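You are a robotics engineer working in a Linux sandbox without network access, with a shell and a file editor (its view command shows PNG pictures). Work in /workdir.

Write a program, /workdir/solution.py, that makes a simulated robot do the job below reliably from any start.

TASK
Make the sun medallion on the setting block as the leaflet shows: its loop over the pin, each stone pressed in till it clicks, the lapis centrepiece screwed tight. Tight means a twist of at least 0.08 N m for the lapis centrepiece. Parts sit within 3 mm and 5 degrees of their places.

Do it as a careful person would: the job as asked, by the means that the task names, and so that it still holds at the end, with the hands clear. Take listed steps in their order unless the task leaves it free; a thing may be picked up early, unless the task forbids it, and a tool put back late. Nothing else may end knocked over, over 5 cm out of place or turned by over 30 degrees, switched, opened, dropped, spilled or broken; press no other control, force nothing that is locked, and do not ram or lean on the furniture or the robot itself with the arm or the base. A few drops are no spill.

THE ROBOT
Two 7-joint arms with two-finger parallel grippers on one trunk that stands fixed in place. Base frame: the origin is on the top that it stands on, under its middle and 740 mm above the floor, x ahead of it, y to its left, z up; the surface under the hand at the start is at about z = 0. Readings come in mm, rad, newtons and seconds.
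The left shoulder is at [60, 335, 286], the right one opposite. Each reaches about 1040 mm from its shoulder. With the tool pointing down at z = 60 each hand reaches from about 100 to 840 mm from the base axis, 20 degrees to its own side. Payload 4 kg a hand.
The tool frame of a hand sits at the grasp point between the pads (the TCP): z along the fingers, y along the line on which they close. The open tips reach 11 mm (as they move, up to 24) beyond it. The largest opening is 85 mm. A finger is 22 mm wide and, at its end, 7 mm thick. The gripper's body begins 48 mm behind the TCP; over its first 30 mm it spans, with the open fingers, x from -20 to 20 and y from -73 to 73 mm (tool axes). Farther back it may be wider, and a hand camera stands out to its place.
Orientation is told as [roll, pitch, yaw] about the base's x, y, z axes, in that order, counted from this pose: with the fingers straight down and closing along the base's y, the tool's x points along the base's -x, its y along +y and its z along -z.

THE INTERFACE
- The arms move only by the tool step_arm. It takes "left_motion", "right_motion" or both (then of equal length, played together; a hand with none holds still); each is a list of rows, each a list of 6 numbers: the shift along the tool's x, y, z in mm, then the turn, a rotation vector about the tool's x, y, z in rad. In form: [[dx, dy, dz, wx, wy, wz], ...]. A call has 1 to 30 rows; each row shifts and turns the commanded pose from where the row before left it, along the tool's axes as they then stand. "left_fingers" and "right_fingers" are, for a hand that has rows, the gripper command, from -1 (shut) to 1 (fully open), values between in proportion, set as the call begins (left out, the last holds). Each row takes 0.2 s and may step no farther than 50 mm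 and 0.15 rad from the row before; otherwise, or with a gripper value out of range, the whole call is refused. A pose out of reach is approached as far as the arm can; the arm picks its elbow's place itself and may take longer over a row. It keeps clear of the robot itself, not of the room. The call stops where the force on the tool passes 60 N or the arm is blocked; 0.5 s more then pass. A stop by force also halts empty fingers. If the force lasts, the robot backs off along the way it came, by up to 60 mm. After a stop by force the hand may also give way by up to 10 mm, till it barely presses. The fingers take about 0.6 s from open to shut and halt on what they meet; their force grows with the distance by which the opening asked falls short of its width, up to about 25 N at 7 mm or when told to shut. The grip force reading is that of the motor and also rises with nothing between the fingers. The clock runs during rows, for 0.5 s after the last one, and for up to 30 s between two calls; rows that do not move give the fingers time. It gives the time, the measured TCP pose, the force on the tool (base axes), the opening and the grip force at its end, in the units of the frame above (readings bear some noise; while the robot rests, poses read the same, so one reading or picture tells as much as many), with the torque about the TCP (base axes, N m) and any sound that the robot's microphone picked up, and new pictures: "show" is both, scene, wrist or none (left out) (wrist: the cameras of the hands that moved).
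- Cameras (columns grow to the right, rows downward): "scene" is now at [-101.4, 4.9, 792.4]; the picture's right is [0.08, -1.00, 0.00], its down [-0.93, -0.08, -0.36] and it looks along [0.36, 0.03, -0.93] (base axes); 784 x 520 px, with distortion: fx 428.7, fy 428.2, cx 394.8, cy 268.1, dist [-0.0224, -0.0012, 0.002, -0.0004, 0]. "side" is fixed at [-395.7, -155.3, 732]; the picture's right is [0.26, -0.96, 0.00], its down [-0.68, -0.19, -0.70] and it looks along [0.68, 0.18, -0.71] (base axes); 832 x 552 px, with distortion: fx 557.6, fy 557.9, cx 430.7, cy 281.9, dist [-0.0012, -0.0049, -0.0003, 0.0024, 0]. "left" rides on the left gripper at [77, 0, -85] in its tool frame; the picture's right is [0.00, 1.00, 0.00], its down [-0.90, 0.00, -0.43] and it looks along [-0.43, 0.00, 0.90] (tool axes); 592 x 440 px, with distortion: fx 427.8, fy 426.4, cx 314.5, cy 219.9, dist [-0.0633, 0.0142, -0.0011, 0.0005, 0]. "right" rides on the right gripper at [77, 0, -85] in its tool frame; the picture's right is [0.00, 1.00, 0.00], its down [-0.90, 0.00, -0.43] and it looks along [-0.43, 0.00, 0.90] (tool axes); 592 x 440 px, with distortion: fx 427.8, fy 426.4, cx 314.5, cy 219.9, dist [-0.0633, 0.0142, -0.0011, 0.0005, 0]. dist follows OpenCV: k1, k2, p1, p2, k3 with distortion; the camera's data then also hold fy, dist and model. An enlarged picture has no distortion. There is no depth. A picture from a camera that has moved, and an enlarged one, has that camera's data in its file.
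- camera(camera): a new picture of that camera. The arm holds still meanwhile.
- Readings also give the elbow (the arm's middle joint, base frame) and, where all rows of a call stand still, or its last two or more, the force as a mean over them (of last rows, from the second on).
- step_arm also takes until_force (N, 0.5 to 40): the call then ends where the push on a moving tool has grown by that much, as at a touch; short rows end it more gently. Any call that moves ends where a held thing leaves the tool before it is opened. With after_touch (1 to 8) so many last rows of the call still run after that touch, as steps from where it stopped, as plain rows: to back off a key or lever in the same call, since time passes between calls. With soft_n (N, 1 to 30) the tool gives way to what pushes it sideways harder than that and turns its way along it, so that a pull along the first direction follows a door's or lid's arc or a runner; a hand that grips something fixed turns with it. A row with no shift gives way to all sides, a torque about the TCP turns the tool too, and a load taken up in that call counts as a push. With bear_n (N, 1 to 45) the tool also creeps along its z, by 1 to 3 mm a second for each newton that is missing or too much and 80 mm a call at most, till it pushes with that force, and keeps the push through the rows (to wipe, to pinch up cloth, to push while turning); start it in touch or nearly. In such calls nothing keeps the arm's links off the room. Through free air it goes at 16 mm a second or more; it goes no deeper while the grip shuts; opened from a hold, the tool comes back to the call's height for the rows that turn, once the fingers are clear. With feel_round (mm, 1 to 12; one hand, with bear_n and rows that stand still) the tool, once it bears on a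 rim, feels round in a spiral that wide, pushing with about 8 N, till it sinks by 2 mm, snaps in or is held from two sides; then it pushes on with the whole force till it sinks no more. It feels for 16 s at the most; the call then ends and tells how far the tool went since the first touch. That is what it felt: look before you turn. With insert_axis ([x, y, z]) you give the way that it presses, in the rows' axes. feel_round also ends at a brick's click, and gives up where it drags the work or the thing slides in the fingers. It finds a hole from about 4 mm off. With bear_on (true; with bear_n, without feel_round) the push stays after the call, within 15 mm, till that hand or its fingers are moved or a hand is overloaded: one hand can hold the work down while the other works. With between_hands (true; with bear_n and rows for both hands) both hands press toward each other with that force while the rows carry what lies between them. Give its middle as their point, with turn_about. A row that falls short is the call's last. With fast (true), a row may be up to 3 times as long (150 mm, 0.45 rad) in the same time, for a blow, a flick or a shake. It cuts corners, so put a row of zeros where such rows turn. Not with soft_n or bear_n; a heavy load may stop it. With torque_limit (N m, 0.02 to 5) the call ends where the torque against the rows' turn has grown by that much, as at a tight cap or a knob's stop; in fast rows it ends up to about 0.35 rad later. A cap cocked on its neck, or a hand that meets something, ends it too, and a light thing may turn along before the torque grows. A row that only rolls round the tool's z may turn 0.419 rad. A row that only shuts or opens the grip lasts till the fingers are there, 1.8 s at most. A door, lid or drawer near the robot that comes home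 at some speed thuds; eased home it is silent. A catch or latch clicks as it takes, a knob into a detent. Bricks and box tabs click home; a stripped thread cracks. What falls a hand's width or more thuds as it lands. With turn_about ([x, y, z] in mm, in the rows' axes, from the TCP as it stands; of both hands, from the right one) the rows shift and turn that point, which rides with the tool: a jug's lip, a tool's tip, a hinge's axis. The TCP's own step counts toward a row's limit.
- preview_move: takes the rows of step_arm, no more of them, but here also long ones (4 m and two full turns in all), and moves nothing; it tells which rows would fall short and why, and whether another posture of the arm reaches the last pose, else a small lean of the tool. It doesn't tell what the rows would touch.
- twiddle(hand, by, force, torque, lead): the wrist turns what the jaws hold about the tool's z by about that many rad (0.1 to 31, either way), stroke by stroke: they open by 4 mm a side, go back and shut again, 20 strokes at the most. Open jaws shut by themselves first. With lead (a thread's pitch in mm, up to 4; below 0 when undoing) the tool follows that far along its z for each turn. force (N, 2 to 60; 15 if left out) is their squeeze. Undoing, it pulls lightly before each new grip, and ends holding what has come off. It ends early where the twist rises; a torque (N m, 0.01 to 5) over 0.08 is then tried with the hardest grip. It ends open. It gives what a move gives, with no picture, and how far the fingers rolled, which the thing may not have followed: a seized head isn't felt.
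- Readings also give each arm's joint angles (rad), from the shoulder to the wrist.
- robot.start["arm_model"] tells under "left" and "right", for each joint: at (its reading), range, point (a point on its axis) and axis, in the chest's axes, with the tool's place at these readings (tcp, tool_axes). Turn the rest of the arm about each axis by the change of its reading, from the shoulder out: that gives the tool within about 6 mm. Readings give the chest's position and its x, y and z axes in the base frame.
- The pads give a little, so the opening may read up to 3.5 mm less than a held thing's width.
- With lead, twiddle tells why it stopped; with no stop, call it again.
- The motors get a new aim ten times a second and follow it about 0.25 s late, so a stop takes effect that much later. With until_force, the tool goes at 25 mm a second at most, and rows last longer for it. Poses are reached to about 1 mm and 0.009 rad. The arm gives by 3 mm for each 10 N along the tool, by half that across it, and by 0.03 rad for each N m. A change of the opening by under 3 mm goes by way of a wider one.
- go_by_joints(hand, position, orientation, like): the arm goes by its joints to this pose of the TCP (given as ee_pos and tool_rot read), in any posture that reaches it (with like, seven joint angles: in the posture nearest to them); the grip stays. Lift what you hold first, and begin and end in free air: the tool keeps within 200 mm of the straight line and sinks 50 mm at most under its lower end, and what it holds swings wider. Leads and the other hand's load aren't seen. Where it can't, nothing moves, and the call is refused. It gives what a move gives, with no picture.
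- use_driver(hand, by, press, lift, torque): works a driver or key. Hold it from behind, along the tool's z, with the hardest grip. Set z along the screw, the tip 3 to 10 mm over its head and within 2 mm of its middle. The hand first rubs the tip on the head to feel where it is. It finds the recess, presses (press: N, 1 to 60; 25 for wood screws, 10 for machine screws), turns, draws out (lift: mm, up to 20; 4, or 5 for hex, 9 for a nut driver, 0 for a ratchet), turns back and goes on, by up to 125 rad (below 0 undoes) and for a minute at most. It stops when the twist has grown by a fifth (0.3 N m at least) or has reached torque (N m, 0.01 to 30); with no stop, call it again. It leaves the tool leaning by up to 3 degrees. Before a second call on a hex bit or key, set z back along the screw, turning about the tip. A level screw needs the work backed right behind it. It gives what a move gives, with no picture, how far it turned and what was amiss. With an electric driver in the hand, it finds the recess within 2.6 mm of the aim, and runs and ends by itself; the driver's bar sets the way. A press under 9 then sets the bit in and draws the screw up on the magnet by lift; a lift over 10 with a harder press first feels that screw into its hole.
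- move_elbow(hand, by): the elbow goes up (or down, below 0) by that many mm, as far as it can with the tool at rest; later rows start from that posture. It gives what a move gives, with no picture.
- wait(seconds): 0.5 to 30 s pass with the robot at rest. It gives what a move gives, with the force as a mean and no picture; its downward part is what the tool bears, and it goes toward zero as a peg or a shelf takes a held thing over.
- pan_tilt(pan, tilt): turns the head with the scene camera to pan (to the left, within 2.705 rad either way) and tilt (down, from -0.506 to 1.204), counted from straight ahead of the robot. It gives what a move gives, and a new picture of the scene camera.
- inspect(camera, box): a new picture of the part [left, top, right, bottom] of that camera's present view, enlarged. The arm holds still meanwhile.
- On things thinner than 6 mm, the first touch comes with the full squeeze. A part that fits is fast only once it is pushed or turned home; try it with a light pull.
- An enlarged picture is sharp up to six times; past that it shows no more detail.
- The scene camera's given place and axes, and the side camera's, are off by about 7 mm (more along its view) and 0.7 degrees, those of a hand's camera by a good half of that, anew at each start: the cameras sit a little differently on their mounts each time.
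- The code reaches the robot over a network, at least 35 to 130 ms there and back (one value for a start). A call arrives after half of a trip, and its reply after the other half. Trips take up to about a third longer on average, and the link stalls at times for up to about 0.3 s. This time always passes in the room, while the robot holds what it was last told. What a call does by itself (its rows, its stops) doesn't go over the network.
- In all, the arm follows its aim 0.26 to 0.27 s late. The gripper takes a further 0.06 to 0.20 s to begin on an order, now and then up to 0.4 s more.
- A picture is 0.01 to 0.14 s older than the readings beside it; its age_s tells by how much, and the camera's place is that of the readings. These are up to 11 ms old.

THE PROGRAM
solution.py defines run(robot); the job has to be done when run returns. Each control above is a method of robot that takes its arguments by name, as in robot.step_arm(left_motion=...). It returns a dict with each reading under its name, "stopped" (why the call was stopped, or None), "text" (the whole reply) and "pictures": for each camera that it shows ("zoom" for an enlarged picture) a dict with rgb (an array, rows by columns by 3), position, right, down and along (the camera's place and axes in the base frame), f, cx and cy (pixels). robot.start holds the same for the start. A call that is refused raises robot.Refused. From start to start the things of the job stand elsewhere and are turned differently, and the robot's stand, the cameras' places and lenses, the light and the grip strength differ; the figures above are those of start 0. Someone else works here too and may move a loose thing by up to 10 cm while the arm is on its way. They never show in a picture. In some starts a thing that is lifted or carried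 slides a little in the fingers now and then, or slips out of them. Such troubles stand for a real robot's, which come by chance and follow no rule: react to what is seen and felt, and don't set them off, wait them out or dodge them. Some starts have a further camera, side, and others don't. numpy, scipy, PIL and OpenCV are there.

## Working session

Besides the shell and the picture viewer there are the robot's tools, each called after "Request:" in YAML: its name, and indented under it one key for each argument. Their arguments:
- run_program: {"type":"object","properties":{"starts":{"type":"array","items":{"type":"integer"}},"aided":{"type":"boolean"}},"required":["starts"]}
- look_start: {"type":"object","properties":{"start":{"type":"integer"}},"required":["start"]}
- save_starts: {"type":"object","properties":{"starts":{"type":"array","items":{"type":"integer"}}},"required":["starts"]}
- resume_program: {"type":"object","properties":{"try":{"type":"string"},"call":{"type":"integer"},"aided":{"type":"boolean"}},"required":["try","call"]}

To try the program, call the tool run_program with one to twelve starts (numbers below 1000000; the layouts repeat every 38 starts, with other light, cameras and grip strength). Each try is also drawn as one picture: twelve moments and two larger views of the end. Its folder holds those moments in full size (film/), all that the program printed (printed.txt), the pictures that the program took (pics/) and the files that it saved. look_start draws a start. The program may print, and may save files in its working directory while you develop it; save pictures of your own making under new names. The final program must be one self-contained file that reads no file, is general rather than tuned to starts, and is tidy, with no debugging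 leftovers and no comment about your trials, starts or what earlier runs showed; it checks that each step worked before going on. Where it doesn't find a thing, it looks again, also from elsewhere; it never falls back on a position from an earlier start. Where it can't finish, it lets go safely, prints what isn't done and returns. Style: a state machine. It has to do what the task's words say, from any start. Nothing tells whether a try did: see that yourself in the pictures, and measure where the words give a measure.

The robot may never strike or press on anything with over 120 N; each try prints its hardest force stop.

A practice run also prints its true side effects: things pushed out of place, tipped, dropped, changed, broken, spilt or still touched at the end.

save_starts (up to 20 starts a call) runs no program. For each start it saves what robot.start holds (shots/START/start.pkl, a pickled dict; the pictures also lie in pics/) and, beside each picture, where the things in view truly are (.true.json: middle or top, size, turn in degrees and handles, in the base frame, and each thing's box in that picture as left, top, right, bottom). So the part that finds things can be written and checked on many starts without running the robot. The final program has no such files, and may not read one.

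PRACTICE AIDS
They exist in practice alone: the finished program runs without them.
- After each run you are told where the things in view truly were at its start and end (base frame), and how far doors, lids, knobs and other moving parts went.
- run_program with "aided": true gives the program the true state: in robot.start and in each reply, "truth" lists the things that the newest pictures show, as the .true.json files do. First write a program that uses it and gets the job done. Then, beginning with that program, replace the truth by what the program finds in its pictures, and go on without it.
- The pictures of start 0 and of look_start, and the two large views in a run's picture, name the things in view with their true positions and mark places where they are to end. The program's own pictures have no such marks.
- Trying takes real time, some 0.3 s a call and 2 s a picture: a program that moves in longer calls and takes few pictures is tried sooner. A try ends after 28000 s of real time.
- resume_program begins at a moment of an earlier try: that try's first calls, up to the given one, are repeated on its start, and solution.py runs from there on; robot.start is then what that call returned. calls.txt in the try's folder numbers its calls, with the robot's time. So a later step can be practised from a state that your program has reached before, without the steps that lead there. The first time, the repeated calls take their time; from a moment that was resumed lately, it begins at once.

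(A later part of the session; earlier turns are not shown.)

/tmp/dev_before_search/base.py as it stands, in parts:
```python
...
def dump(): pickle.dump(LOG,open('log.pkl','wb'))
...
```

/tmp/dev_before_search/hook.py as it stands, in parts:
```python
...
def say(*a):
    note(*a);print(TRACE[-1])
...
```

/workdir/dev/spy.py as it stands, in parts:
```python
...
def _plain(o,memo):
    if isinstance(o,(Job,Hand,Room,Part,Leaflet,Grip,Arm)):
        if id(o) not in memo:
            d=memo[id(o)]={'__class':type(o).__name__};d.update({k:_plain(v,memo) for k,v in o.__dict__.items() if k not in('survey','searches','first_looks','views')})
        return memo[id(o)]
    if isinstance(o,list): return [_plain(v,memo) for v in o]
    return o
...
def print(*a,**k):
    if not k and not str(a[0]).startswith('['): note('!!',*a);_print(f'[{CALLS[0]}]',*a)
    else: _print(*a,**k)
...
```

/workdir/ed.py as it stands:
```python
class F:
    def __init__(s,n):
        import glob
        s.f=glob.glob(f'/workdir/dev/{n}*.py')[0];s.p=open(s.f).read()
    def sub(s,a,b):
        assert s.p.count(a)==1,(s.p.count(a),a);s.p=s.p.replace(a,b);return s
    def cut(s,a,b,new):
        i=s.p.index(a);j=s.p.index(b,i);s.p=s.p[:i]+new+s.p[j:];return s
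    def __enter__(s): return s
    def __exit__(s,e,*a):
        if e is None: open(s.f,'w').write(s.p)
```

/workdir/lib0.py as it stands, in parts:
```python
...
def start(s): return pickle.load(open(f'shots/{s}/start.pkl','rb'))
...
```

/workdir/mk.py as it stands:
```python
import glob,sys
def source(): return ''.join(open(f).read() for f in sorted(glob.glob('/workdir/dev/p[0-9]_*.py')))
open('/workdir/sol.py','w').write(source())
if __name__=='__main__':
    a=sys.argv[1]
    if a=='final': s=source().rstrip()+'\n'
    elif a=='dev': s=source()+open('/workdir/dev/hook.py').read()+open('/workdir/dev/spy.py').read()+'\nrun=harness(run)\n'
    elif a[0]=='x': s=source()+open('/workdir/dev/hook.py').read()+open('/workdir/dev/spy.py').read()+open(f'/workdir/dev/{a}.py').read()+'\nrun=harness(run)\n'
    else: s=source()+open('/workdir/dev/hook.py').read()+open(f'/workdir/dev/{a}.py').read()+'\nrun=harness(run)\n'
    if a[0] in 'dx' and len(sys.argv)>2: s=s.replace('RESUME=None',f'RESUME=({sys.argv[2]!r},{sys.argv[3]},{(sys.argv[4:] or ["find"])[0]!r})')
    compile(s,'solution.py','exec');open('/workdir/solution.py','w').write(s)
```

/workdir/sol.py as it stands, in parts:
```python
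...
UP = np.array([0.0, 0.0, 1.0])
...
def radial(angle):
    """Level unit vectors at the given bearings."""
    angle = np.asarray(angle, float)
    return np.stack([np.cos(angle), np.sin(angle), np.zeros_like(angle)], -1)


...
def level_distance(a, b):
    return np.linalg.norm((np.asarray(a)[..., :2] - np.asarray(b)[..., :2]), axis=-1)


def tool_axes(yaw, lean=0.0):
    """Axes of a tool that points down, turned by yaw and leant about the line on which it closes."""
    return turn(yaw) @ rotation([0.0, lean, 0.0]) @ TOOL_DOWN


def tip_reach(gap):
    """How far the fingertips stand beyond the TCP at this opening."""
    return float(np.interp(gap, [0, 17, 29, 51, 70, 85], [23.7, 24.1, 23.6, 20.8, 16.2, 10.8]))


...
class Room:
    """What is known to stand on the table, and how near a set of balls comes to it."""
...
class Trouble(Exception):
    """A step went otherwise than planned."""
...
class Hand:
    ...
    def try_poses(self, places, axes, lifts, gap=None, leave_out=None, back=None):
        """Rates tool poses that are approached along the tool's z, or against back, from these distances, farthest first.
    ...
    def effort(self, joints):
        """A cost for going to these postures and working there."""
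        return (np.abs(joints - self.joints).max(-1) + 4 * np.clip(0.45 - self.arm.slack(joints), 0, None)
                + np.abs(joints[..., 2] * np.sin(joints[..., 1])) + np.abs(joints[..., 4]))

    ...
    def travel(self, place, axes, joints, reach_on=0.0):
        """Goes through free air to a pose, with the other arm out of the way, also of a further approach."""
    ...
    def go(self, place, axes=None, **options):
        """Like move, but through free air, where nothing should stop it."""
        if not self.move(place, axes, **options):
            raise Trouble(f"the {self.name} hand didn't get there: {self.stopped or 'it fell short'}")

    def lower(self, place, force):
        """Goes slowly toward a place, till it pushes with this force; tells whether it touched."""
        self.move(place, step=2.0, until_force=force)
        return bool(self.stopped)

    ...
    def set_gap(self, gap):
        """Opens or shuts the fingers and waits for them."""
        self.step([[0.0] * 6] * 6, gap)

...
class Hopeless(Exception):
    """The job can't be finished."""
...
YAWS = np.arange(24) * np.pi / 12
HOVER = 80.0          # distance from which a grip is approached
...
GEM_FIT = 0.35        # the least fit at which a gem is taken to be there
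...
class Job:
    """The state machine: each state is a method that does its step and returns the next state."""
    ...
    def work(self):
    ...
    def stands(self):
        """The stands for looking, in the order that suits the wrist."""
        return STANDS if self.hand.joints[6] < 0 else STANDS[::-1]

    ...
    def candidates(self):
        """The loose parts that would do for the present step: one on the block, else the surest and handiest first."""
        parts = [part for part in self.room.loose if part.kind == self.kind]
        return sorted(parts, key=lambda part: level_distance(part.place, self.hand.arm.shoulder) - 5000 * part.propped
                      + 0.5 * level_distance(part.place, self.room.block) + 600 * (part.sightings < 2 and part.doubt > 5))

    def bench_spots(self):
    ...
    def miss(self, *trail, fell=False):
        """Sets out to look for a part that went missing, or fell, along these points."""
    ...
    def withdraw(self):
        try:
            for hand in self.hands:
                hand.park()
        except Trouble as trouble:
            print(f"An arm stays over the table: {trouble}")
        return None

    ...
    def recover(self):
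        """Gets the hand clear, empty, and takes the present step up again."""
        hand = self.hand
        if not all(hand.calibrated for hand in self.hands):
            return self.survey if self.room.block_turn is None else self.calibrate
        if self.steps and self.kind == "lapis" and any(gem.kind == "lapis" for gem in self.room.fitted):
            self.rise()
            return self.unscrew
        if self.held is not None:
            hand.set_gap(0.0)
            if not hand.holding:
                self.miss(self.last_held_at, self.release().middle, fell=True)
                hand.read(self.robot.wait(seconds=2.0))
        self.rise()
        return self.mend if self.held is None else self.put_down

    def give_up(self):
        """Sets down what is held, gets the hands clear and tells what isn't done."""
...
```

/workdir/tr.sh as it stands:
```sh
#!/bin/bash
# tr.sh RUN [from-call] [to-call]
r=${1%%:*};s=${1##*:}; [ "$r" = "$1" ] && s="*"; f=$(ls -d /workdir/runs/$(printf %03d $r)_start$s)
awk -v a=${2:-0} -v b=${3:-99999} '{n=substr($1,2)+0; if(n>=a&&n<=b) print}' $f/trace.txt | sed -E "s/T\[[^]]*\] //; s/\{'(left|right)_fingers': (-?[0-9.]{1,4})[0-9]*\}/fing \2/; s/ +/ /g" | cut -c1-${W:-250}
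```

```bash
cd /workdir && grep -h "press_on" runs/029*/trace.txt runs/025*/trace.txt | awk '{print $NF}' | sort -g | tr '\n' ' '; cat > e1.py <<'EOF'
from ed import F
with F('p6') as f:
    f.sub('return self.put_down if part.tipped or abs(grip.axes[2, 0]) > 0.05 else self.carry_gem',
          '# Only on the table can it be told for sure how a gem stands.\n        return self.put_down if part.tipped or part.propped or abs(grip.axes[2, 0]) > 0.05 else self.carry_gem')
    f.sub('            stone.propped = stone.tipped = True\n','            stone.propped = True\n')
    f.sub('        if fit < GEM_FIT:\n            return False\n        if kind','        if fit < GEM_FIT - 0.1 * part.propped:\n            return False\n        if kind')
    f.sub('''        hand.go(hand.aim + HOVER * UP)
        return self.find
''','''        hand.go(hand.aim + HOVER * UP)
        return self.mend
''')
    f.sub('''        self.popped = 0 ''','''        self.in_doubt = False              # whether what has been set must be looked over
        self.popped = 0 ''')
    f.sub('''        unmended, self.popped = self.popped > 0, 0
        return self.find if self.steps and not unmended else self.inspect
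''','''        self.in_doubt, self.popped = self.in_doubt or self.popped > 0, 0
        return self.find if self.steps and not self.in_doubt else self.inspect
''')
    f.sub('''            raise Trouble("the plate isn't seen in its place")
''','''            self.in_doubt = True
            raise Trouble("the plate isn't seen in its place")
''')
    f.sub('''        """Looks the medallion over; a gem that isn't in its place is done again."""''','''        """Looks the medallion over; a part that isn't in its place is done again."""''')
    f.sub('''        if not plate_seen:
            raise Hopeless("the plate isn't seen in its place")
        if missing:
            self.steps[:0] = [gem.step for gem in missing]
            room.fitted = [gem for gem in room.fitted if gem not in missing]
            self.miss(room.block, fell=True)
            raise Trouble(f"a {missing[0].kind} isn't seen in its place")
''','''        self.in_doubt = False
        if plate_seen:
            self.steps[:0] = [gem.step for gem in missing]
            room.fitted = [gem for gem in room.fitted if gem not in missing]
        elif self.steps:
            self.steps.insert(0, ("plate", None))
            room.plate = None
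        else:
            raise Hopeless("the medallion isn't seen in its place")
        if missing or not plate_seen:
            self.miss(room.block, fell=True)
            raise Trouble(f"the {self.kind} has left its place")
''')
    f.sub('''        state = self.survey
        while''','''        state, patience = self.survey, 50
        while''')
    f.sub('''                self.setbacks += 1
                state = self.recover if self.setbacks <= 12 else self.give_up
''','''                self.setbacks, patience = self.setbacks + 1, patience - 1
                state = self.recover if self.setbacks <= 12 and patience > 0 else self.give_up
''')
EOF
python3 e1.py; sed -n '/^def find_gems/,/^def find_stray/p' dev/p2_vision.py; W=175 ./tr.sh 30:36 120 152 | grep -v "find_gems\| pic \|go_by"  | awk '!/step_/ || /touch|fing -1/' | head -30
```

```text
-0.20 -0.10 -0.10 -0.10 -0.10 -0.10 -0.10 0.00 0.30 0.50 0.50 0.50 0.50 0.50 0.60 0.60 0.60 0.60 0.60 0.60 0.60 0.60 0.60 0.60 0.70 0.70 0.70 0.70 0.70 0.70 0.70 0.80 def find_gems(view, middle, half, step):
    """The gems that lie on the grey table, as (kind, place); the kind is None where only an outline shows."""
    colours, seen, places = view.from_above(middle, half, 9.0, step)
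    grey = table_grey(colours, seen)
    red, blue, bright = tint(colours, grey)
    plain = seen & (np.hypot(red, blue) < 0.09) & (bright > -1.35)
    filled = np.where(plain[..., None], colours, np.uint8(grey))
    small = cv2.resize(filled, None, fx=step / 3, fy=step / 3, interpolation=cv2.INTER_AREA)
    ground = cv2.resize(cv2.medianBlur(small, 15), colours.shape[1::-1])
    red, blue, bright = tint(colours, ground)
    down, right = np.gradient(np.log(np.float32(colours) + 25), step, axis=(0, 1))
    sharp = (np.hypot(down, right).max(2) > 0.045) & seen
    grain = np.exp(2j * np.arctan2(down.sum(2), right.sum(2)))   # cancels out over edges that run all ways
    edged = cv2.morphologyEx(np.uint8(sharp), cv2.MORPH_CLOSE, np.uint8(ring_kernel(0, 5, step) > 0))
    masks = {kind: has_hue(red, blue, hue, 0.3) & (bright > -1.3) for kind, hue in HUES.items()}
    masks["howlite"] = (bright > 0.16) & (np.hypot(red, blue) < 0.2)
    masks[None] = cv2.morphologyEx(np.uint8(binary_fill_holes(edged)), cv2.MORPH_OPEN, np.uint8(ring_kernel(0, 4, step) > 0)) > 0
    found = []
    for kind, mask in masks.items():
        radius = 13.0 if kind in ("lapis", None) else 8.0
        mask = cv2.morphologyEx(np.uint8(mask & seen), cv2.MORPH_CLOSE, np.uint8(ring_kernel(0, 2.5, step) > 0))
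        count, labels, stats, _ = cv2.connectedComponentsWithStats(mask)
        for label in range(1, count):
            area = stats[label, cv2.CC_STAT_AREA] * step ** 2 / (np.pi * radius ** 2)
            if not 0.35 < area < 2.6 or stats[label, 2:4].max() * step > 4 * radius:
                continue
            place = places[labels == label].mean(0)
            away = level_distance(places, place)
            around = (away > radius + 8) & (away < radius + 18)
            bare = plain & around & ((bright < 0.12) | (kind != "howlite"))
            edges = sharp & (away < radius + 3)
            if (bare.sum() > max(0.3 * around.sum(), 0.5 * (seen & around).sum(), 0.85 * (plain & around).sum())
                    and edges.sum() > 0.08 * (away < radius + 3).sum() and (kind in HUES or abs(grain[edges].mean()) < 0.45)
                    and all(level_distance(place, other) > 13 for _, other in found)):
                found.append((kind, at_height(place, 0.0)))
    return found


def find_stray(views, block, radius):
[120] > find_stray [466.45 -37.04 61. ]
[120] > pose_gem ([464.54 -37.33 57.41] [0. 0. 1.] 0.723 carnelian)
[120] == take_stray ('carnelian', 22.5) <<run_path>.Part object at 0x7f0011b8b150>
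[120] == approach ('carnelian', 22.5)
[120] > choose_grip left [464.54 -37.33 79.29] [ 0. 0. 15.] gap 27.0
[122] > choose_grip left [464.54 -37.33 79.29] [ 0. 0. 15.] gap 27.0
[122] == grasp ('carnelian', 22.5)
[124] > fit_gem ([465.82 -36.45 57.41] 0.702)
[127] step_ l t262.3 p[465.7, -36.6, 79.4] r[0.002, 0.002, 0.262] F[-0.1, 0.6, 0.1] g18.3/28.5 q7 2.115 fing -1.0 
[128] !! Setback: the fingers didn't close on the carnelian
[128] == recover ('carnelian', 22.5)
[129] == search_block ('carnelian', 22.5)
[142] > find_stray [464.45 -37.04 61. ]
[142] > pose_gem ([463.87 -36.23 56.89] [0. 0. 1.] 0.713 carnelian)
[142] == take_stray ('carnelian', 22.5) <<run_path>.Part object at 0x7f0011b8b3f0>
[142] == approach ('carnelian', 22.5)
[142] > choose_grip left [463.87 -36.23 78.78] [ 0. 0. 172.5] gap 27.0
[144] > choose_grip left [463.87 -36.23 78.78] [ 0. 0. 172.5] gap 27.0
[144] == grasp ('carnelian', 22.5)
[146] > fit_gem ([462.27 -36.15 56.89] 0.71)
[149] step_ l t309.7 p[461.5, -36.5, 78.8] r[-0.002, 0.002, 3.007] F[0.6, -0.9, -1.1] g18.4/28.7 q7 -0.614 fing -1.0 
[150] !! Setback: the fingers didn't close on the carnelian
[150] == recover ('carnelian', 22.5)
[151] == search_block ('carnelian', 22.5)
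```

```bash
cd /workdir && cat > e1.py <<'EOF'
from ed import F
with F('p6') as f:
    f.sub('''        if not (hand.holding if part.tipped else abs(hand.gap - part.width + 0.5) < 2.5):
''','''        askew = part.kind != "plate" and (part.tipped or part.propped)   # only on the table is its pose sure
        if not (hand.holding if askew else abs(hand.gap - part.width + 0.5) < 2.5):
''')
    f.sub('''# Only on the table can it be told for sure how a gem stands.
        return self.put_down if part.tipped or part.propped or abs''','return self.put_down if askew or abs')
    f.sub('''            if self.popped > 0:
''','''            if self.popped > 0 and self.room.plate is not None:
''')
    f.cut('        state, patience = self.survey, 50','    # ------------------------------------------------------------------------ looking','''        state, patience = self.survey, 50
        try:
            while state is not None:
                try:
                    state = state()
                except self.mishaps as trouble:
                    print(f"Setback: {trouble}")
                    state, self.setbacks, patience = self.recover, self.setbacks + 1, patience - 1
                    if self.setbacks > 12 or patience == 0:
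                        raise Hopeless("too much went wrong") from trouble
        except Hopeless as reason:
            print(f"Stopping: {reason}")
            self.give_up()
        self.withdraw()

''')
    f.sub('''        self.robot, self.room = robot, Room()
''','''        self.robot, self.room = robot, Room()
        self.mishaps = (Trouble, robot.Refused, ValueError, cv2.error)   # the last two: a fit that breaks down
''')
    f.sub('''        print("The medallion is finished.")
        return self.withdraw
''','''        print("The medallion is finished.")
        return None
''')
    f.sub('''        except Trouble as trouble:
            print(f"An arm stays over the table: {trouble}")
        return None
''','''        except self.mishaps as trouble:
            print(f"An arm stays over the table: {trouble}")
''')
    f.sub('except (Trouble, Hopeless, self.robot.Refused):','except (Hopeless, *self.mishaps):')
    f.sub('''"the last check"))
        return self.withdraw
''','''"the last check"))
''')
EOF
python3 e1.py; cat > dev/x5.py <<'EOF'

def run(robot):
    job=Job(robot);pickle.dump(dict(robot.start),open('first.pkl','wb'))
    rng=np.random.default_rng(int(abs(robot.start['left_ee_pos'][0])*10));todo=dict(plate=1,lapis=1);when=int(rng.integers(2,8))
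    sd,tg=Job.step_done,Job.tighten
    def step_done(self):
        nxt=sd(self)
        if todo['plate'] and len(self.room.fitted)==when:
            todo['plate']=0;h=self.hand;room=self.room;h.set_gap(27);axes=np.array([tool_axes(y) for y in YAWS])
            p=room.plate.place+(4.4+tip_reach(16))*UP;q,c=h.try_poses(np.tile(p,(24,1)),axes,[60,0],27,room.plate);i=np.argmax(np.minimum(c,3)-h.effort(q))
            h.travel(p+60*UP,axes[i],q[i]);h.lower(p,4);h.set_gap(0);h.go(p+25*UP,step=8)
            d=rng.uniform(0,1)**2*80*radial(np.pi+rng.uniform(-1.5,1.5));h.go(p+25*UP+d,step=10);h.set_gap(30);h.go(h.aim+50*UP)
            say('MOVED plate by',d,'after',when)
        return nxt
    def tighten(self):
        if todo['lapis']:
            todo['lapis']=0
            if rng.uniform()<0.6: tg(self);self.steps.insert(0,('lapis',None))
            raise Trouble('injected: lapis sticks')
        return tg(self)
    Job.step_done,Job.tighten=step_done,tighten
    job.work()
EOF
python3 mk.py x5
```

```text
(no output)
```

Request:
run_program:
  starts: [3,7,12,20]
  aided: true

```text
start 3: the program ran to its end; ended at 71 s after 31 calls; force stops 0; side effects: none; picture: runs/031_start3/film.png
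truly, at the start (base frame, mm): brass sun plate middle [447.0, 241.0, 10.0], turned 74.0 degrees; carnelian stone middle [32.0, -86.0, 7.0], turned 139.0 degrees; carnelian stone middle [266.0, -202.0, 7.0], turned -143.0 degrees; howlite stone middle [299.0, -127.0, 7.0], turned -73.0 degrees; howlite stone middle [150.0, -4.0, 7.0], turned -39.0 degrees; turquoise stone middle [173.0, -286.0, 7.0], turned -145.0 degrees; turquoise stone middle [257.0, 147.0, 7.0], turned 112.0 degrees; amethyst stone middle [182.0, -156.0, 7.0], turned 138.0 degrees; amethyst stone middle [46.0, -231.0, 7.0], turned 162.0 degrees; lapis centrepiece middle [385.0, 79.0, 10.0], turned 28.0 degrees; leaflet middle [538.0, -82.0, 133.0], turned -136.0 degrees
truly, at the end (base frame, mm): brass sun plate middle [447.0, 241.0, 10.0], turned 74.0 degrees; carnelian stone middle [32.0, -86.0, 7.0], turned 139.0 degrees; carnelian stone middle [266.0, -202.0, 7.0], turned -143.0 degrees; howlite stone middle [299.0, -127.0, 7.0], turned -73.0 degrees; howlite stone middle [150.0, -4.0, 7.0], turned -39.0 degrees; turquoise stone middle [173.0, -286.0, 7.0], turned -145.0 degrees; turquoise stone middle [257.0, 147.0, 7.0], turned 112.0 degrees; amethyst stone middle [182.0, -156.0, 7.0], turned 138.0 degrees; amethyst stone middle [46.0, -231.0, 7.0], turned 162.0 degrees; lapis centrepiece middle [385.0, 79.0, 10.0], turned 28.0 degrees; leaflet middle [538.0, -82.0, 133.0], turned -136.0 degrees
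Traceback (most recent call last):
  File "solution.py", line 2293, in run
    try: f(p)
         ~^^^
  File "solution.py", line 2398, in run
    job.work()
    ~~~~~~~~^^
  File "solution.py", line 1387, in work
    state = state()
  File "solution.py", line 2312, in g
    if name in('find','inspect') and CALLS[0] not in SNAPS: snap(self);SNAPS.add(CALLS[0])
                                                            ~~~~^^^^^^
  File "solution.py", line 2319, in snap
    b=io.BytesIO();P(b).dump(_plain(job,{}));open(f'job{CALLS[0]}.pkl','wb').write(b.getvalue())
                   ~~~~~~~~~^^^^^^^^^^^^^^^^
_pickle.PicklingError: Can't pickle <class '<run_path>.Trouble'>: import of module '<run_path>' failed
[31] calls 31 pics 10 sim 71.0 real 41 cpu 5

start 7: the program ran to its end; ended at 76 s after 32 calls; force stops 0; side effects: none; picture: runs/031_start7/film.png
truly, at the start (base frame, mm): brass sun plate middle [412.0, 210.0, 10.0], turned 168.0 degrees; carnelian stone middle [419.0, -333.0, 7.0], turned 45.0 degrees; carnelian stone middle [439.0, -192.0, 7.0], turned 28.0 degrees; howlite stone middle [319.0, 55.0, 7.0], turned -123.0 degrees; howlite stone middle [312.0, -43.0, 7.0], turned -81.0 degrees; turquoise stone middle [393.0, -137.0, 7.0], turned 164.0 degrees; turquoise stone middle [252.0, -107.0, 7.0], turned 78.0 degrees; amethyst stone middle [387.0, -219.0, 7.0], turned -162.0 degrees; amethyst stone middle [351.0, -80.0, 7.0], turned -178.0 degrees; lapis centrepiece middle [189.0, 76.0, 10.0], turned -153.0 degrees; leaflet middle [645.0, -45.0, 133.0], turned -91.0 degrees
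truly, at the end (base frame, mm): brass sun plate middle [412.0, 210.0, 10.0], turned 168.0 degrees; carnelian stone middle [419.0, -333.0, 7.0], turned 45.0 degrees; carnelian stone middle [439.0, -192.0, 7.0], turned 28.0 degrees; howlite stone middle [319.0, 55.0, 7.0], turned -123.0 degrees; howlite stone middle [312.0, -43.0, 7.0], turned -81.0 degrees; turquoise stone middle [393.0, -137.0, 7.0], turned 164.0 degrees; turquoise stone middle [252.0, -107.0, 7.0], turned 78.0 degrees; amethyst stone middle [387.0, -219.0, 7.0], turned -162.0 degrees; amethyst stone middle [351.0, -80.0, 7.0], turned -178.0 degrees; lapis centrepiece middle [189.0, 76.0, 10.0], turned -153.0 degrees; leaflet middle [645.0, -45.0, 133.0], turned -91.0 degrees
Traceback (most recent call last):
  File "solution.py", line 2293, in run
    try: f(p)
         ~^^^
  File "solution.py", line 2398, in run
    job.work()
    ~~~~~~~~^^
  File "solution.py", line 1387, in work
    state = state()
  File "solution.py", line 2312, in g
    if name in('find','inspect') and CALLS[0] not in SNAPS: snap(self);SNAPS.add(CALLS[0])
                                                            ~~~~^^^^^^
  File "solution.py", line 2319, in snap
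    b=io.BytesIO();P(b).dump(_plain(job,{}));open(f'job{CALLS[0]}.pkl','wb').write(b.getvalue())
                   ~~~~~~~~~^^^^^^^^^^^^^^^^
_pickle.PicklingError: Can't pickle <class '<run_path>.Trouble'>: import of module '<run_path>' failed
[32] calls 32 pics 10 sim 76.2 real 42 cpu 5

start 12: the program ran to its end; ended at 69 s after 31 calls; force stops 0; side effects: none; picture: runs/031_start12/film.png
truly, at the start (base frame, mm): brass sun plate middle [291.0, 327.0, 10.0], turned 59.0 degrees; carnelian stone middle [258.0, 166.0, 7.0], turned -108.0 degrees; carnelian stone middle [294.0, -85.0, 7.0], turned -52.0 degrees; howlite stone middle [126.0, -115.0, 7.0], turned 68.0 degrees; howlite stone middle [228.0, -103.0, 7.0], turned -95.0 degrees; turquoise stone middle [144.0, -49.0, 7.0], turned -95.0 degrees; turquoise stone middle [119.0, 60.0, 7.0], turned 74.0 degrees; amethyst stone middle [208.0, -171.0, 7.0], turned -135.0 degrees; amethyst stone middle [120.0, 181.0, 7.0], turned -34.0 degrees; lapis centrepiece middle [34.0, 196.0, 10.0], turned -61.0 degrees; leaflet middle [478.0, -36.0, 133.0], turned -86.0 degrees
truly, at the end (base frame, mm): brass sun plate middle [291.0, 327.0, 10.0], turned 59.0 degrees; carnelian stone middle [258.0, 166.0, 7.0], turned -108.0 degrees; carnelian stone middle [294.0, -85.0, 7.0], turned -52.0 degrees; howlite stone middle [126.0, -115.0, 7.0], turned 68.0 degrees; howlite stone middle [228.0, -103.0, 7.0], turned -95.0 degrees; turquoise stone middle [144.0, -49.0, 7.0], turned -95.0 degrees; turquoise stone middle [119.0, 60.0, 7.0], turned 74.0 degrees; amethyst stone middle [208.0, -171.0, 7.0], turned -135.0 degrees; amethyst stone middle [120.0, 181.0, 7.0], turned -34.0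 degrees; lapis centrepiece middle [34.0, 196.0, 10.0], turned -61.0 degrees; leaflet middle [478.0, -36.0, 133.0], turned -86.0 degrees
Traceback (most recent call last):
  File "solution.py", line 2293, in run
    try: f(p)
         ~^^^
  File "solution.py", line 2398, in run
    job.work()
    ~~~~~~~~^^
  File "solution.py", line 1387, in work
    state = state()
  File "solution.py", line 2312, in g
    if name in('find','inspect') and CALLS[0] not in SNAPS: snap(self);SNAPS.add(CALLS[0])
                                                            ~~~~^^^^^^
  File "solution.py", line 2319, in snap
    b=io.BytesIO();P(b).dump(_plain(job,{}));open(f'job{CALLS[0]}.pkl','wb').write(b.getvalue())
                   ~~~~~~~~~^^^^^^^^^^^^^^^^
_pickle.PicklingError: Can't pickle <class '<run_path>.Trouble'>: import of module '<run_path>' failed
[31] calls 31 pics 10 sim 69.3 real 40 cpu 5

start 20: the program ran to its end; ended at 72 s after 31 calls; force stops 0; side effects: none; picture: runs/031_start20/film.png
truly, at the start (base frame, mm): brass sun plate middle [265.0, 461.0, 10.0], turned 105.0 degrees; carnelian stone middle [334.0, -16.0, 7.0], turned 14.0 degrees; carnelian stone middle [240.0, -31.0, 7.0], turned -46.0 degrees; howlite stone middle [83.0, 57.0, 7.0], turned -9.0 degrees; howlite stone middle [269.0, 262.0, 7.0], turned -41.0 degrees; turquoise stone middle [182.0, 100.0, 7.0], turned 105.0 degrees; turquoise stone middle [302.0, 69.0, 7.0], turned -116.0 degrees; amethyst stone middle [226.0, -129.0, 7.0], turned -64.0 degrees; amethyst stone middle [145.0, -128.0, 7.0], turned -39.0 degrees; lapis centrepiece middle [137.0, 143.0, 10.0], turned -107.0 degrees; leaflet middle [474.0, 174.0, 133.0], turned -89.0 degrees
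truly, at the end (base frame, mm): brass sun plate middle [265.0, 461.0, 10.0], turned 105.0 degrees; carnelian stone middle [334.0, -16.0, 7.0], turned 14.0 degrees; carnelian stone middle [240.0, -31.0, 7.0], turned -46.0 degrees; howlite stone middle [83.0, 57.0, 7.0], turned -9.0 degrees; howlite stone middle [269.0, 262.0, 7.0], turned -41.0 degrees; turquoise stone middle [182.0, 100.0, 7.0], turned 105.0 degrees; turquoise stone middle [302.0, 69.0, 7.0], turned -116.0 degrees; amethyst stone middle [226.0, -129.0, 7.0], turned -64.0 degrees; amethyst stone middle [145.0, -128.0, 7.0], turned -39.0 degrees; lapis centrepiece middle [137.0, 143.0, 10.0], turned -107.0 degrees; leaflet middle [474.0, 174.0, 133.0], turned -89.0 degrees
Traceback (most recent call last):
  File "solution.py", line 2293, in run
    try: f(p)
         ~^^^
  File "solution.py", line 2398, in run
    job.work()
    ~~~~~~~~^^
  File "solution.py", line 1387, in work
    state = state()
  File "solution.py", line 2312, in g
    if name in('find','inspect') and CALLS[0] not in SNAPS: snap(self);SNAPS.add(CALLS[0])
                                                            ~~~~^^^^^^
  File "solution.py", line 2319, in snap
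    b=io.BytesIO();P(b).dump(_plain(job,{}));open(f'job{CALLS[0]}.pkl','wb').write(b.getvalue())
                   ~~~~~~~~~^^^^^^^^^^^^^^^^
_pickle.PicklingError: Can't pickle <class '<run_path>.Trouble'>: import of module '<run_path>' failed
[31] calls 31 pics 10 sim 71.5 real 41 cpu 5
```

```bash
cd /workdir && sed -i "s/not in('survey','searches','first_looks','views')/not in('survey','searches','first_looks','views','mishaps')/" dev/spy.py && python3 mk.py x5
```

```text
(no output)
```

Request:
run_program:
  starts: [3,7,12,20]
  aided: true

```text
start 3: the program ran to its end; ended at 827 s after 368 calls; force stops 0; side effects: none; picture: runs/032_start3/film.png
truly, at the start (base frame, mm): brass sun plate middle [447.0, 241.0, 10.0], turned 74.0 degrees; carnelian stone middle [32.0, -86.0, 7.0], turned 139.0 degrees; carnelian stone middle [266.0, -202.0, 7.0], turned -143.0 degrees; howlite stone middle [299.0, -127.0, 7.0], turned -73.0 degrees; howlite stone middle [150.0, -4.0, 7.0], turned -39.0 degrees; turquoise stone middle [173.0, -286.0, 7.0], turned -145.0 degrees; turquoise stone middle [257.0, 147.0, 7.0], turned 112.0 degrees; amethyst stone middle [182.0, -156.0, 7.0], turned 138.0 degrees; amethyst stone middle [46.0, -231.0, 7.0], turned 162.0 degrees; lapis centrepiece middle [385.0, 79.0, 10.0], turned 28.0 degrees; leaflet middle [538.0, -82.0, 133.0], turned -136.0 degrees
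truly, at the end (base frame, mm): brass sun plate middle [318.0, -14.0, 56.0], turned -136.0 degrees; carnelian stone middle [332.0, -47.0, 56.0], turned 93.0 degrees; carnelian stone middle [352.0, -28.0, 56.0], turned -114.0 degrees; howlite stone middle [304.0, -47.0, 56.0], turned -21.0 degrees; howlite stone middle [352.0, 0.0, 56.0], turned 20.0 degrees; turquoise stone middle [284.0, -27.0, 56.0], turned -25.0 degrees; turquoise stone middle [333.0, 20.0, 56.0], turned -9.0 degrees; amethyst stone middle [305.0, 21.0, 56.0], turned -86.0 degrees; amethyst stone middle [285.0, 1.0, 56.0], turned -79.0 degrees; lapis centrepiece middle [318.0, -13.0, 69.0], turned 154.0 degrees
[150] MOVED plate by [-73.49 -29.97   0.  ] after 6
[160] Setback: the plate isn't seen in its place
[180] Setback: the plate has left its place
[312] Setback: injected: lapis sticks
[335] Setback: the left arm was stopped: stopped (left hand): the held thing left the tool; the commanded pose is now the measured one
[367] The medallion is finished.
[368] calls 368 pics 84 sim 827.3 real 610 cpu 33

start 7: the program ran to its end; ended at 335 s after 181 calls; force stops 0; side effects: none; picture: runs/032_start7/film.png
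truly, at the start (base frame, mm): brass sun plate middle [412.0, 210.0, 10.0], turned 168.0 degrees; carnelian stone middle [419.0, -333.0, 7.0], turned 45.0 degrees; carnelian stone middle [439.0, -192.0, 7.0], turned 28.0 degrees; howlite stone middle [319.0, 55.0, 7.0], turned -123.0 degrees; howlite stone middle [312.0, -43.0, 7.0], turned -81.0 degrees; turquoise stone middle [393.0, -137.0, 7.0], turned 164.0 degrees; turquoise stone middle [252.0, -107.0, 7.0], turned 78.0 degrees; amethyst stone middle [387.0, -219.0, 7.0], turned -162.0 degrees; amethyst stone middle [351.0, -80.0, 7.0], turned -178.0 degrees; lapis centrepiece middle [189.0, 76.0, 10.0], turned -153.0 degrees; leaflet middle [645.0, -45.0, 133.0], turned -91.0 degrees
truly, at the end (base frame, mm): brass sun plate middle [319.0, -55.0, 36.0], turned -102.0 degrees; carnelian stone middle [345.0, -77.0, 46.0], turned -32.0 degrees; carnelian stone middle [351.0, -50.0, 51.0], turned 103.0 degrees; howlite stone middle [319.0, 55.0, 7.0], turned -123.0 degrees; howlite stone middle [267.0, -52.0, 7.0], turned -40.0 degrees; turquoise stone middle [393.0, -137.0, 7.0], turned 164.0 degrees; turquoise stone middle [252.0, -107.0, 7.0], turned 78.0 degrees; amethyst stone middle [387.0, -219.0, 7.0], turned -162.0 degrees; amethyst stone middle [351.0, -80.0, 7.0], turned -178.0 degrees; lapis centrepiece middle [189.0, 76.0, 10.0], turned -153.0 degrees
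[87] MOVED plate by [-44.75  -3.51   0.  ] after 2
[92] Setback: the fingers met something on the way to the howlite
[104] Setback: the fingers met something on the way to the howlite
[111] Setback: the fingers met something on the way to the howlite
[118] Setback: the fingers met something on the way to the howlite
[125] Setback: the fingers met something on the way to the howlite
[132] Setback: the fingers met something on the way to the howlite
[139] Setback: the fingers met something on the way to the howlite
[146] Setback: the fingers met something on the way to the howlite
[152] Setback: the fingers met something on the way to the howlite
[158] Setback: the fingers met something on the way to the howlite
[165] Setback: the fingers met something on the way to the howlite
[170] Setback: the howlite isn't where it was
[179] Setback: the fingers met something on the way to the howlite
[179] Stopping: too much went wrong
[180] Not done: howlite, howlite, turquoise, turquoise, amethyst, amethyst, lapis
[181] calls 181 pics 52 sim 334.3 real 237 cpu 25

start 12: the program ran to its end; ended at 741 s after 306 calls; force stops 0; side effects: none; picture: runs/032_start12/film.png
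truly, at the start (base frame, mm): brass sun plate middle [291.0, 327.0, 10.0], turned 59.0 degrees; carnelian stone middle [258.0, 166.0, 7.0], turned -108.0 degrees; carnelian stone middle [294.0, -85.0, 7.0], turned -52.0 degrees; howlite stone middle [126.0, -115.0, 7.0], turned 68.0 degrees; howlite stone middle [228.0, -103.0, 7.0], turned -95.0 degrees; turquoise stone middle [144.0, -49.0, 7.0], turned -95.0 degrees; turquoise stone middle [119.0, 60.0, 7.0], turned 74.0 degrees; amethyst stone middle [208.0, -171.0, 7.0], turned -135.0 degrees; amethyst stone middle [120.0, 181.0, 7.0], turned -34.0 degrees; lapis centrepiece middle [34.0, 196.0, 10.0], turned -61.0 degrees; leaflet middle [478.0, -36.0, 133.0], turned -86.0 degrees
truly, at the end (base frame, mm): brass sun plate middle [285.0, 66.0, 56.0], turned -90.0 degrees; carnelian stone middle [319.0, 52.0, 56.0], turned -154.0 degrees; carnelian stone middle [318.0, 80.0, 56.0], turned -97.0 degrees; howlite stone middle [299.0, 32.0, 56.0], turned 39.0 degrees; howlite stone middle [299.0, 99.0, 56.0], turned -20.0 degrees; turquoise stone middle [271.0, 32.0, 56.0], turned -154.0 degrees; turquoise stone middle [271.0, 99.0, 56.0], turned 74.0 degrees; amethyst stone middle [251.0, 79.0, 56.0], turned -143.0 degrees; amethyst stone middle [251.0, 52.0, 56.0], turned 50.0 degrees; lapis centrepiece middle [285.0, 66.0, 69.0], turned 59.0 degrees
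[151] MOVED plate by [-21.81  35.52   0.  ] after 6
[162] Setback: the plate isn't seen in its place
[182] Setback: the plate has left its place
[263] Setback: injected: lapis sticks
[305] The medallion is finished.
[306] calls 306 pics 63 sim 741.2 real 553 cpu 20

start 20: the program ran to its end; ended at 908 s after 358 calls; force stops 0; side effects: none; picture: runs/032_start20/film.png
truly, at the start (base frame, mm): brass sun plate middle [265.0, 461.0, 10.0], turned 105.0 degrees; carnelian stone middle [334.0, -16.0, 7.0], turned 14.0 degrees; carnelian stone middle [240.0, -31.0, 7.0], turned -46.0 degrees; howlite stone middle [83.0, 57.0, 7.0], turned -9.0 degrees; howlite stone middle [269.0, 262.0, 7.0], turned -41.0 degrees; turquoise stone middle [182.0, 100.0, 7.0], turned 105.0 degrees; turquoise stone middle [302.0, 69.0, 7.0], turned -116.0 degrees; amethyst stone middle [226.0, -129.0, 7.0], turned -64.0 degrees; amethyst stone middle [145.0, -128.0, 7.0], turned -39.0 degrees; lapis centrepiece middle [137.0, 143.0, 10.0], turned -107.0 degrees; leaflet middle [474.0, 174.0, 133.0], turned -89.0 degrees
truly, at the end (base frame, mm): brass sun plate middle [285.0, 165.0, 56.0], turned -89.0 degrees; carnelian stone middle [319.0, 152.0, 56.0], turned -15.0 degrees; carnelian stone middle [319.0, 180.0, 56.0], turned 15.0 degrees; howlite stone middle [299.0, 132.0, 56.0], turned 112.0 degrees; howlite stone middle [299.0, 199.0, 56.0], turned 6.0 degrees; turquoise stone middle [271.0, 199.0, 56.0], turned 18.0 degrees; turquoise stone middle [271.0, 132.0, 56.0], turned -71.0 degrees; amethyst stone middle [252.0, 151.0, 56.0], turned -56.0 degrees; amethyst stone middle [251.0, 179.0, 56.0], turned 97.0 degrees; lapis centrepiece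 middle [285.0, 165.0, 69.0], turned -47.0 degrees
[115] MOVED plate by [-20.58 -69.31   0.  ] after 4
[125] Setback: the plate isn't seen in its place
[145] Setback: the plate has left its place
[269] Setback: injected: lapis sticks
[281] Setback: the right arm was stopped: stopped (right hand): the held thing left the tool; the commanded pose is now the measured one
[303] Setback: the right hand didn't get there: stopped in row 6 (right hand): the held thing left the tool; the commanded pose is now the measured one
[357] The medallion is finished.
[358] calls 358 pics 75 sim 907.6 real 675 cpu 34
```

```bash
cd /workdir && cat > e1.py <<'EOF'
from ed import F
with F('p6') as f:
    f.sub('''        if self.held is not None:
            hand.set_gap(0.0)
''','''        self.in_doubt |= self.room.plate is not None and self.setbacks % 4 == 0
        if self.held is not None:
            hand.set_gap(0.0)
''')
    f.sub('''        return sorted(parts, key=lambda part: level_distance(part.place, self.hand.arm.shoulder) - 5000 * part.propped
                      + 0.5 * level_distance(part.place, self.room.block) + 600 * (part.sightings < 2 and part.doubt > 5))
''','''
        def cost(part):
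            way = level_distance(part.place, self.hand.arm.shoulder) + 0.5 * level_distance(part.place, self.room.block)
            failures = sum(level_distance(grip.place, part.place) < 25 for grip in self.failed)
            return way - 5000 * part.propped + 600 * (part.sightings < 2 and part.doubt > 5) + 150 * failures

        return sorted(parts, key=cost)
''')
    f.sub('''        parts = [part for part in self.room.loose if part.kind == self.kind]

        def cost''','''        def cost''')
    f.sub('return sorted(parts, key=cost)','return sorted((part for part in self.room.loose if part.kind == self.kind), key=cost)')
EOF
python3 e1.py; sed -n 1,207p dev/p2_vision.py
```

```text
# ---------------------------------------------------------------------------- pictures

class View:
    """A picture with its camera, corrected by a mounting error (shift and turn in the camera's axes)."""

    def __init__(self, picture, mount=None):
        self.rgb = picture["rgb"]
        self.focal = np.array([picture["f"], picture.get("fy", picture["f"])])
        self.centre = np.array([picture["cx"], picture["cy"]])
        self.dist = picture.get("dist")
        self.given_origin = np.array(picture["position"], float)
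        self.given_axes = Rotation.from_matrix(
            np.array([picture["right"], picture["down"], picture["along"]]).T).as_matrix()
        self.set_mount(np.zeros(6) if mount is None else mount)
        self.clear = np.full(self.rgb.shape[:2], 255, np.uint8)

    @cached_property
    def grey(self):
        return table_grey(self.rgb, self.clear > 0)

    def set_mount(self, mount):
        self.origin = self.given_origin + self.given_axes @ mount[:3]
        self.axes = self.given_axes @ rotation(mount[3:])

    def pixels(self, slopes):
        """The pixels of rays, given by their slopes against the camera's axis."""
        x, y = np.clip(slopes[..., 0], -2.2, 2.2), np.clip(slopes[..., 1], -2.2, 2.2)
        if self.dist is not None:
            k1, k2, p1, p2, _ = self.dist
            r = np.minimum(x * x + y * y, 1.6)
            gain = 1 + k1 * r + k2 * r * r
            x, y = x * gain + 2 * p1 * x * y + p2 * (r + 2 * x * x), y * gain + p1 * (r + 2 * y * y) + 2 * p2 * x * y
        return np.stack([x, y], -1) * self.focal + self.centre

    def project(self, points):
        local = (np.asarray(points, float) - self.origin) @ self.axes
        return self.pixels(local[..., :2] / np.maximum(local[..., 2:], 1.0))

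    def hide(self, corners):
        """Marks what lies behind a convex body as not seen."""
        local = (corners - self.origin) @ self.axes
        ahead, behind = local[local[:, 2] > 10, None], local[local[:, 2] <= 10]
        if len(ahead):
            cuts = ahead + (behind - ahead) * (ahead[..., 2:] - 10) / (ahead[..., 2:] - behind[:, 2:])
            local = np.r_[ahead[:, 0], cuts.reshape(-1, 3)]
            hull = cv2.convexHull(np.float32(local[:, :2] / local[:, 2:]))[:, 0]
            border = np.linspace(hull, np.roll(hull, -1, 0), int(6 * np.ptp(hull, axis=0).max()) + 2, axis=1)
            cv2.fillPoly(self.clear, [np.int32(np.round(self.pixels(border.reshape(-1, 2))))], 0)

    def hide_balls(self, balls):
        """Marks what lies behind these balls as not seen."""
        ring = radial(np.arange(10) * np.pi / 5)
        for ball in balls:
            ray = ball[:3] - self.origin
            if ray @ self.axes[:, 2] > ball[3]:
                across = np.linalg.svd(ray[None])[2][1:]
                self.hide(ball[:3] + ball[3] * ring[:, :2] @ across)

    def sees(self, pixels, border=2):
        height, width = self.clear.shape
        u, v = pixels[..., 0], pixels[..., 1]
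        inside = (u >= border) & (v >= border) & (u < width - 1 - border) & (v < height - 1 - border)
        return inside & (self.clear[np.clip(v, 0, height - 1).astype(int), np.clip(u, 0, width - 1).astype(int)] > 0)

    def from_above(self, middle, half, z, step):
        """The plane at height z redrawn as a map: colours, where it is seen, and each cell's place."""
        offsets = np.arange(-half, half + step / 2, step)
        x, y = np.meshgrid(middle[0] + offsets, middle[1] + offsets)
        places = np.dstack([x, y, np.full_like(x, z)])
        pixels = self.project(places).astype(np.float32)
        cell = step * self.focal[0] / np.linalg.norm(at_height(middle, z) - self.origin)
        source = cv2.GaussianBlur(self.rgb, (0, 0), max(0.5, 0.4 * cell))
        colours = cv2.remap(source, pixels[..., 0], pixels[..., 1], cv2.INTER_LINEAR, borderMode=cv2.BORDER_REPLICATE)
        return colours, self.sees(pixels), places


def sample(image, pixels):
    return map_coordinates(image, [pixels[..., 1], pixels[..., 0]], order=1, mode="nearest")


def tint(colours, grey):
    """Log ratios against a grey: red to green, blue to green, and brightness."""
    logs = np.log((np.asarray(colours, np.float32) + 10) / (np.asarray(grey, np.float32) + 10))
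    return logs[..., 0] - logs[..., 1], logs[..., 2] - logs[..., 1], logs.mean(-1)


def has_hue(red, blue, hue, strength, spread=23):
    off = wrap(np.arctan2(blue, red) - np.radians(hue))
    return (np.abs(off) < np.radians(spread)) & (np.hypot(red, blue) > strength)


def table_grey(colours, seen=None):
    """The colour of the bare table: the median of the nearly neutral, middling bright pixels."""
    colours = (colours.reshape(-1, 3) if seen is None else colours[seen])[::5].astype(np.float32)
    red, blue, _ = tint(colours, [128, 133, 139])
    plain = (np.hypot(red, blue) < 0.14) & (colours[:, 1] > 75) & (colours[:, 1] < 200)
    return np.median(colours[plain], 0) if plain.sum() > 20 else np.array([135.0, 140.0, 146.0])


def ring_kernel(inner, outer, step):
    n = int(np.ceil(outer / step))
    r = np.hypot(*np.mgrid[-n:n + 1, -n:n + 1]) * step
    kernel = ((r >= inner) & (r <= outer)).astype(np.float32)
    return kernel / kernel.sum()


def share(mask, inner, outer, step):
    """For each cell, how much of the ring round it lies in the mask."""
    return cv2.filter2D(mask.astype(np.float32), -1, ring_kernel(inner, outer, step), borderType=cv2.BORDER_CONSTANT)


# ---------------------------------------------------------------------------- finding things roughly

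class Leaflet:
    """The standing card, by the middle of its foot and the level direction in which it leans away."""

    def __init__(self, foot, facing):
        self.foot, self.facing = at_height(foot, 0.0), facing
        self.back, self.side = radial(facing), radial(facing + np.pi / 2)

    def corners(self, margin=0.0):
        top = self.back * LEAFLET_RUN + UP * (LEAFLET_TOP + margin)
        return np.array([self.foot + s * (LEAFLET_HALF + margin) * self.side + p
                         for s in (-1, 1) for p in (-margin * self.back, top, LEAFLET_DEPTH * self.back)])


def find_leaflet(view, block):
    """Fits the bright face of the card that stands behind the block; None if nothing like it is in view."""
    red, blue, bright = tint(cv2.GaussianBlur(view.rgb, (0, 0), 1.0), view.grey)
    paper = np.clip(bright / 0.25, 0, 1) * (np.hypot(red, blue) < 0.17)
    slope = np.hypot(LEAFLET_RUN, LEAFLET_TOP)

    def paper_share(poses, inset):
        """How much paper shows on a line this far inside the card's border. A pose is (back, aside, facing)."""
        across, up = np.linspace(-1, 1, 24) * (LEAFLET_HALF - inset), np.linspace(inset, slope - inset, 10)
        spots = np.array([(a, up[0]) for a in across] + [(a, u) for a in across[[0, -1]] for u in up])
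        back, side = radial(poses[:, 2])[:, None], radial(poses[:, 2] + np.pi / 2)[:, None]
        pixels = view.project(at_height(block, 0.0) + back * poses[:, None, :1] + side * (poses[:, None, 1:2] + spots[:, :1])
                              + (back * LEAFLET_RUN + UP * LEAFLET_TOP) * spots[:, 1:] / slope)
        seen = view.sees(pixels)
        return (sample(paper, pixels) * seen).sum(1) / (seen.sum(1) + 6)

    best = np.array([130.0, 0.0, 0.0])
    for spans, step, insets in (((70, 210, 400), 17.0, [19]), ((20, 20, 30), 5.0, [5, 11]), ((6, 6, 6), 1.9, [2, 4])):
        poses = best + grid(spans, step, np.diag([1.0, 1.0, 1 / 300]))
        values = np.mean([paper_share(poses, inset) - paper_share(poses, -inset) for inset in insets], 0)
        best = poses[values.argmax()]
    back, aside, facing = best
    return Leaflet(block + turn(facing) @ [back - LEAFLET_LIP, aside, 0.0], facing) if values.max() > 0.3 else None


def find_block(view, middle, half):
    """The middle of the block's brown top, or None."""
    step = 3.0
    colours, seen, places = view.from_above(middle, half, BLOCK_TOP, step)
    red, blue, bright = tint(colours, table_grey(colours, seen))
    brown = (red - blue > 0.16) & (red - blue < 0.75) & (red > 0.07) & (bright < -0.2) & seen
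    score = share(brown, 0, BLOCK_RADIUS - 3, step) - share(brown, BLOCK_RADIUS + 5, BLOCK_RADIUS + 25, step)
    best = np.unravel_index(score.argmax(), score.shape)
    return places[best] if score[best] > 0.5 else None


def plate_shape(x, y):
    """Whether points in the plate's own axes (x toward the loop) lie on it."""
    r, bearing = np.hypot(x, y), np.arctan2(y, x)
    ray = np.round(bearing / (np.pi / 8)).astype(int)
    along, across = r * np.cos(bearing - ray * np.pi / 8), np.abs(r * np.sin(bearing - ray * np.pi / 8))
    tip = np.where(ray % 2, SHORT_RAY[0], LONG_RAY[0])
    on_ray = (ray != 0) & (along < tip) & (across < 0.5 + 5.2 * (tip - along) / (tip - 47))
    loop = np.hypot(x - LOOP_AT, y)
    on_loop = (loop > LOOP_INNER) & ((loop < LOOP_OUTER) | ((np.abs(y) < 2.7) & (x > 0) & (x < LOOP_AT)))
    return (r < PLATE_RADIUS) | on_ray | on_loop


def brass_mask(colours, grey):
    """Where the colours are those of brass, and where they are those of glare."""
    red, blue, bright = tint(colours, grey)
    glare = (colours.min(-1) > 235) | ((colours[..., 1] > 235) & (blue < -0.12)) | (bright > 0.36)
    return has_hue(red, blue, BRASS_HUE, 0.33), glare


def find_plate(view, middle, half, z=0.0):
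    """The plate's middle and the bearing of its loop, which may be mistaken for a long ray; None if it isn't seen."""
    step = 2.0
    colours, seen, places = view.from_above(middle, half + 90, z + PLATE_EDGE, step)
    tinted, glare = brass_mask(colours, view.grey) & seen
    brass = tinted | glare
    score = (share(brass, 0, 48, step) - 1.5 * share(seen & ~brass, 0, 46, step)
             - 2 * share(brass, 72, 84, step) - (share(tinted, 0, 60, step) < 0.1))
    score[np.abs(places[..., :2] - middle[:2]).max(-1) > half] = -9
    best = np.unravel_index(score.argmax(), score.shape)
    if score[best] < 0.2:
        return None

    # The rays and the loop settle the turn, and with it the middle.
    centre, step = places[best], 0.5
    colours, seen, places = view.from_above(centre, 84, z + PLATE_EDGE, step)
    vote = cv2.GaussianBlur(np.where(seen, np.any(brass_mask(colours, view.grey), 0) - 0.5, 0).astype(np.float32), (0, 0), 1.0)
    radii, bearings = np.arange(50.0, 71.0)[:, None], np.arange(360) * np.pi / 180
    x, y = radii * np.cos(bearings), radii * np.sin(bearings)
    template = np.fft.rfft(plate_shape(x, y) - 0.5).conj()
    shifts = np.stack(np.meshgrid(*[np.arange(-9, 9.1, 1.5)] * 2), -1).reshape(-1, 2)
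    matches = np.array([np.fft.irfft(np.fft.rfft(sample(vote, (np.dstack([x, y]) + s + 84) / step)) * template).sum(0)
                        for s in shifts])
    shift, degree = np.unravel_index(matches.argmax(), matches.shape)
    return at_height(centre[:2] + shifts[shift], z), wrap(bearings[degree])
```

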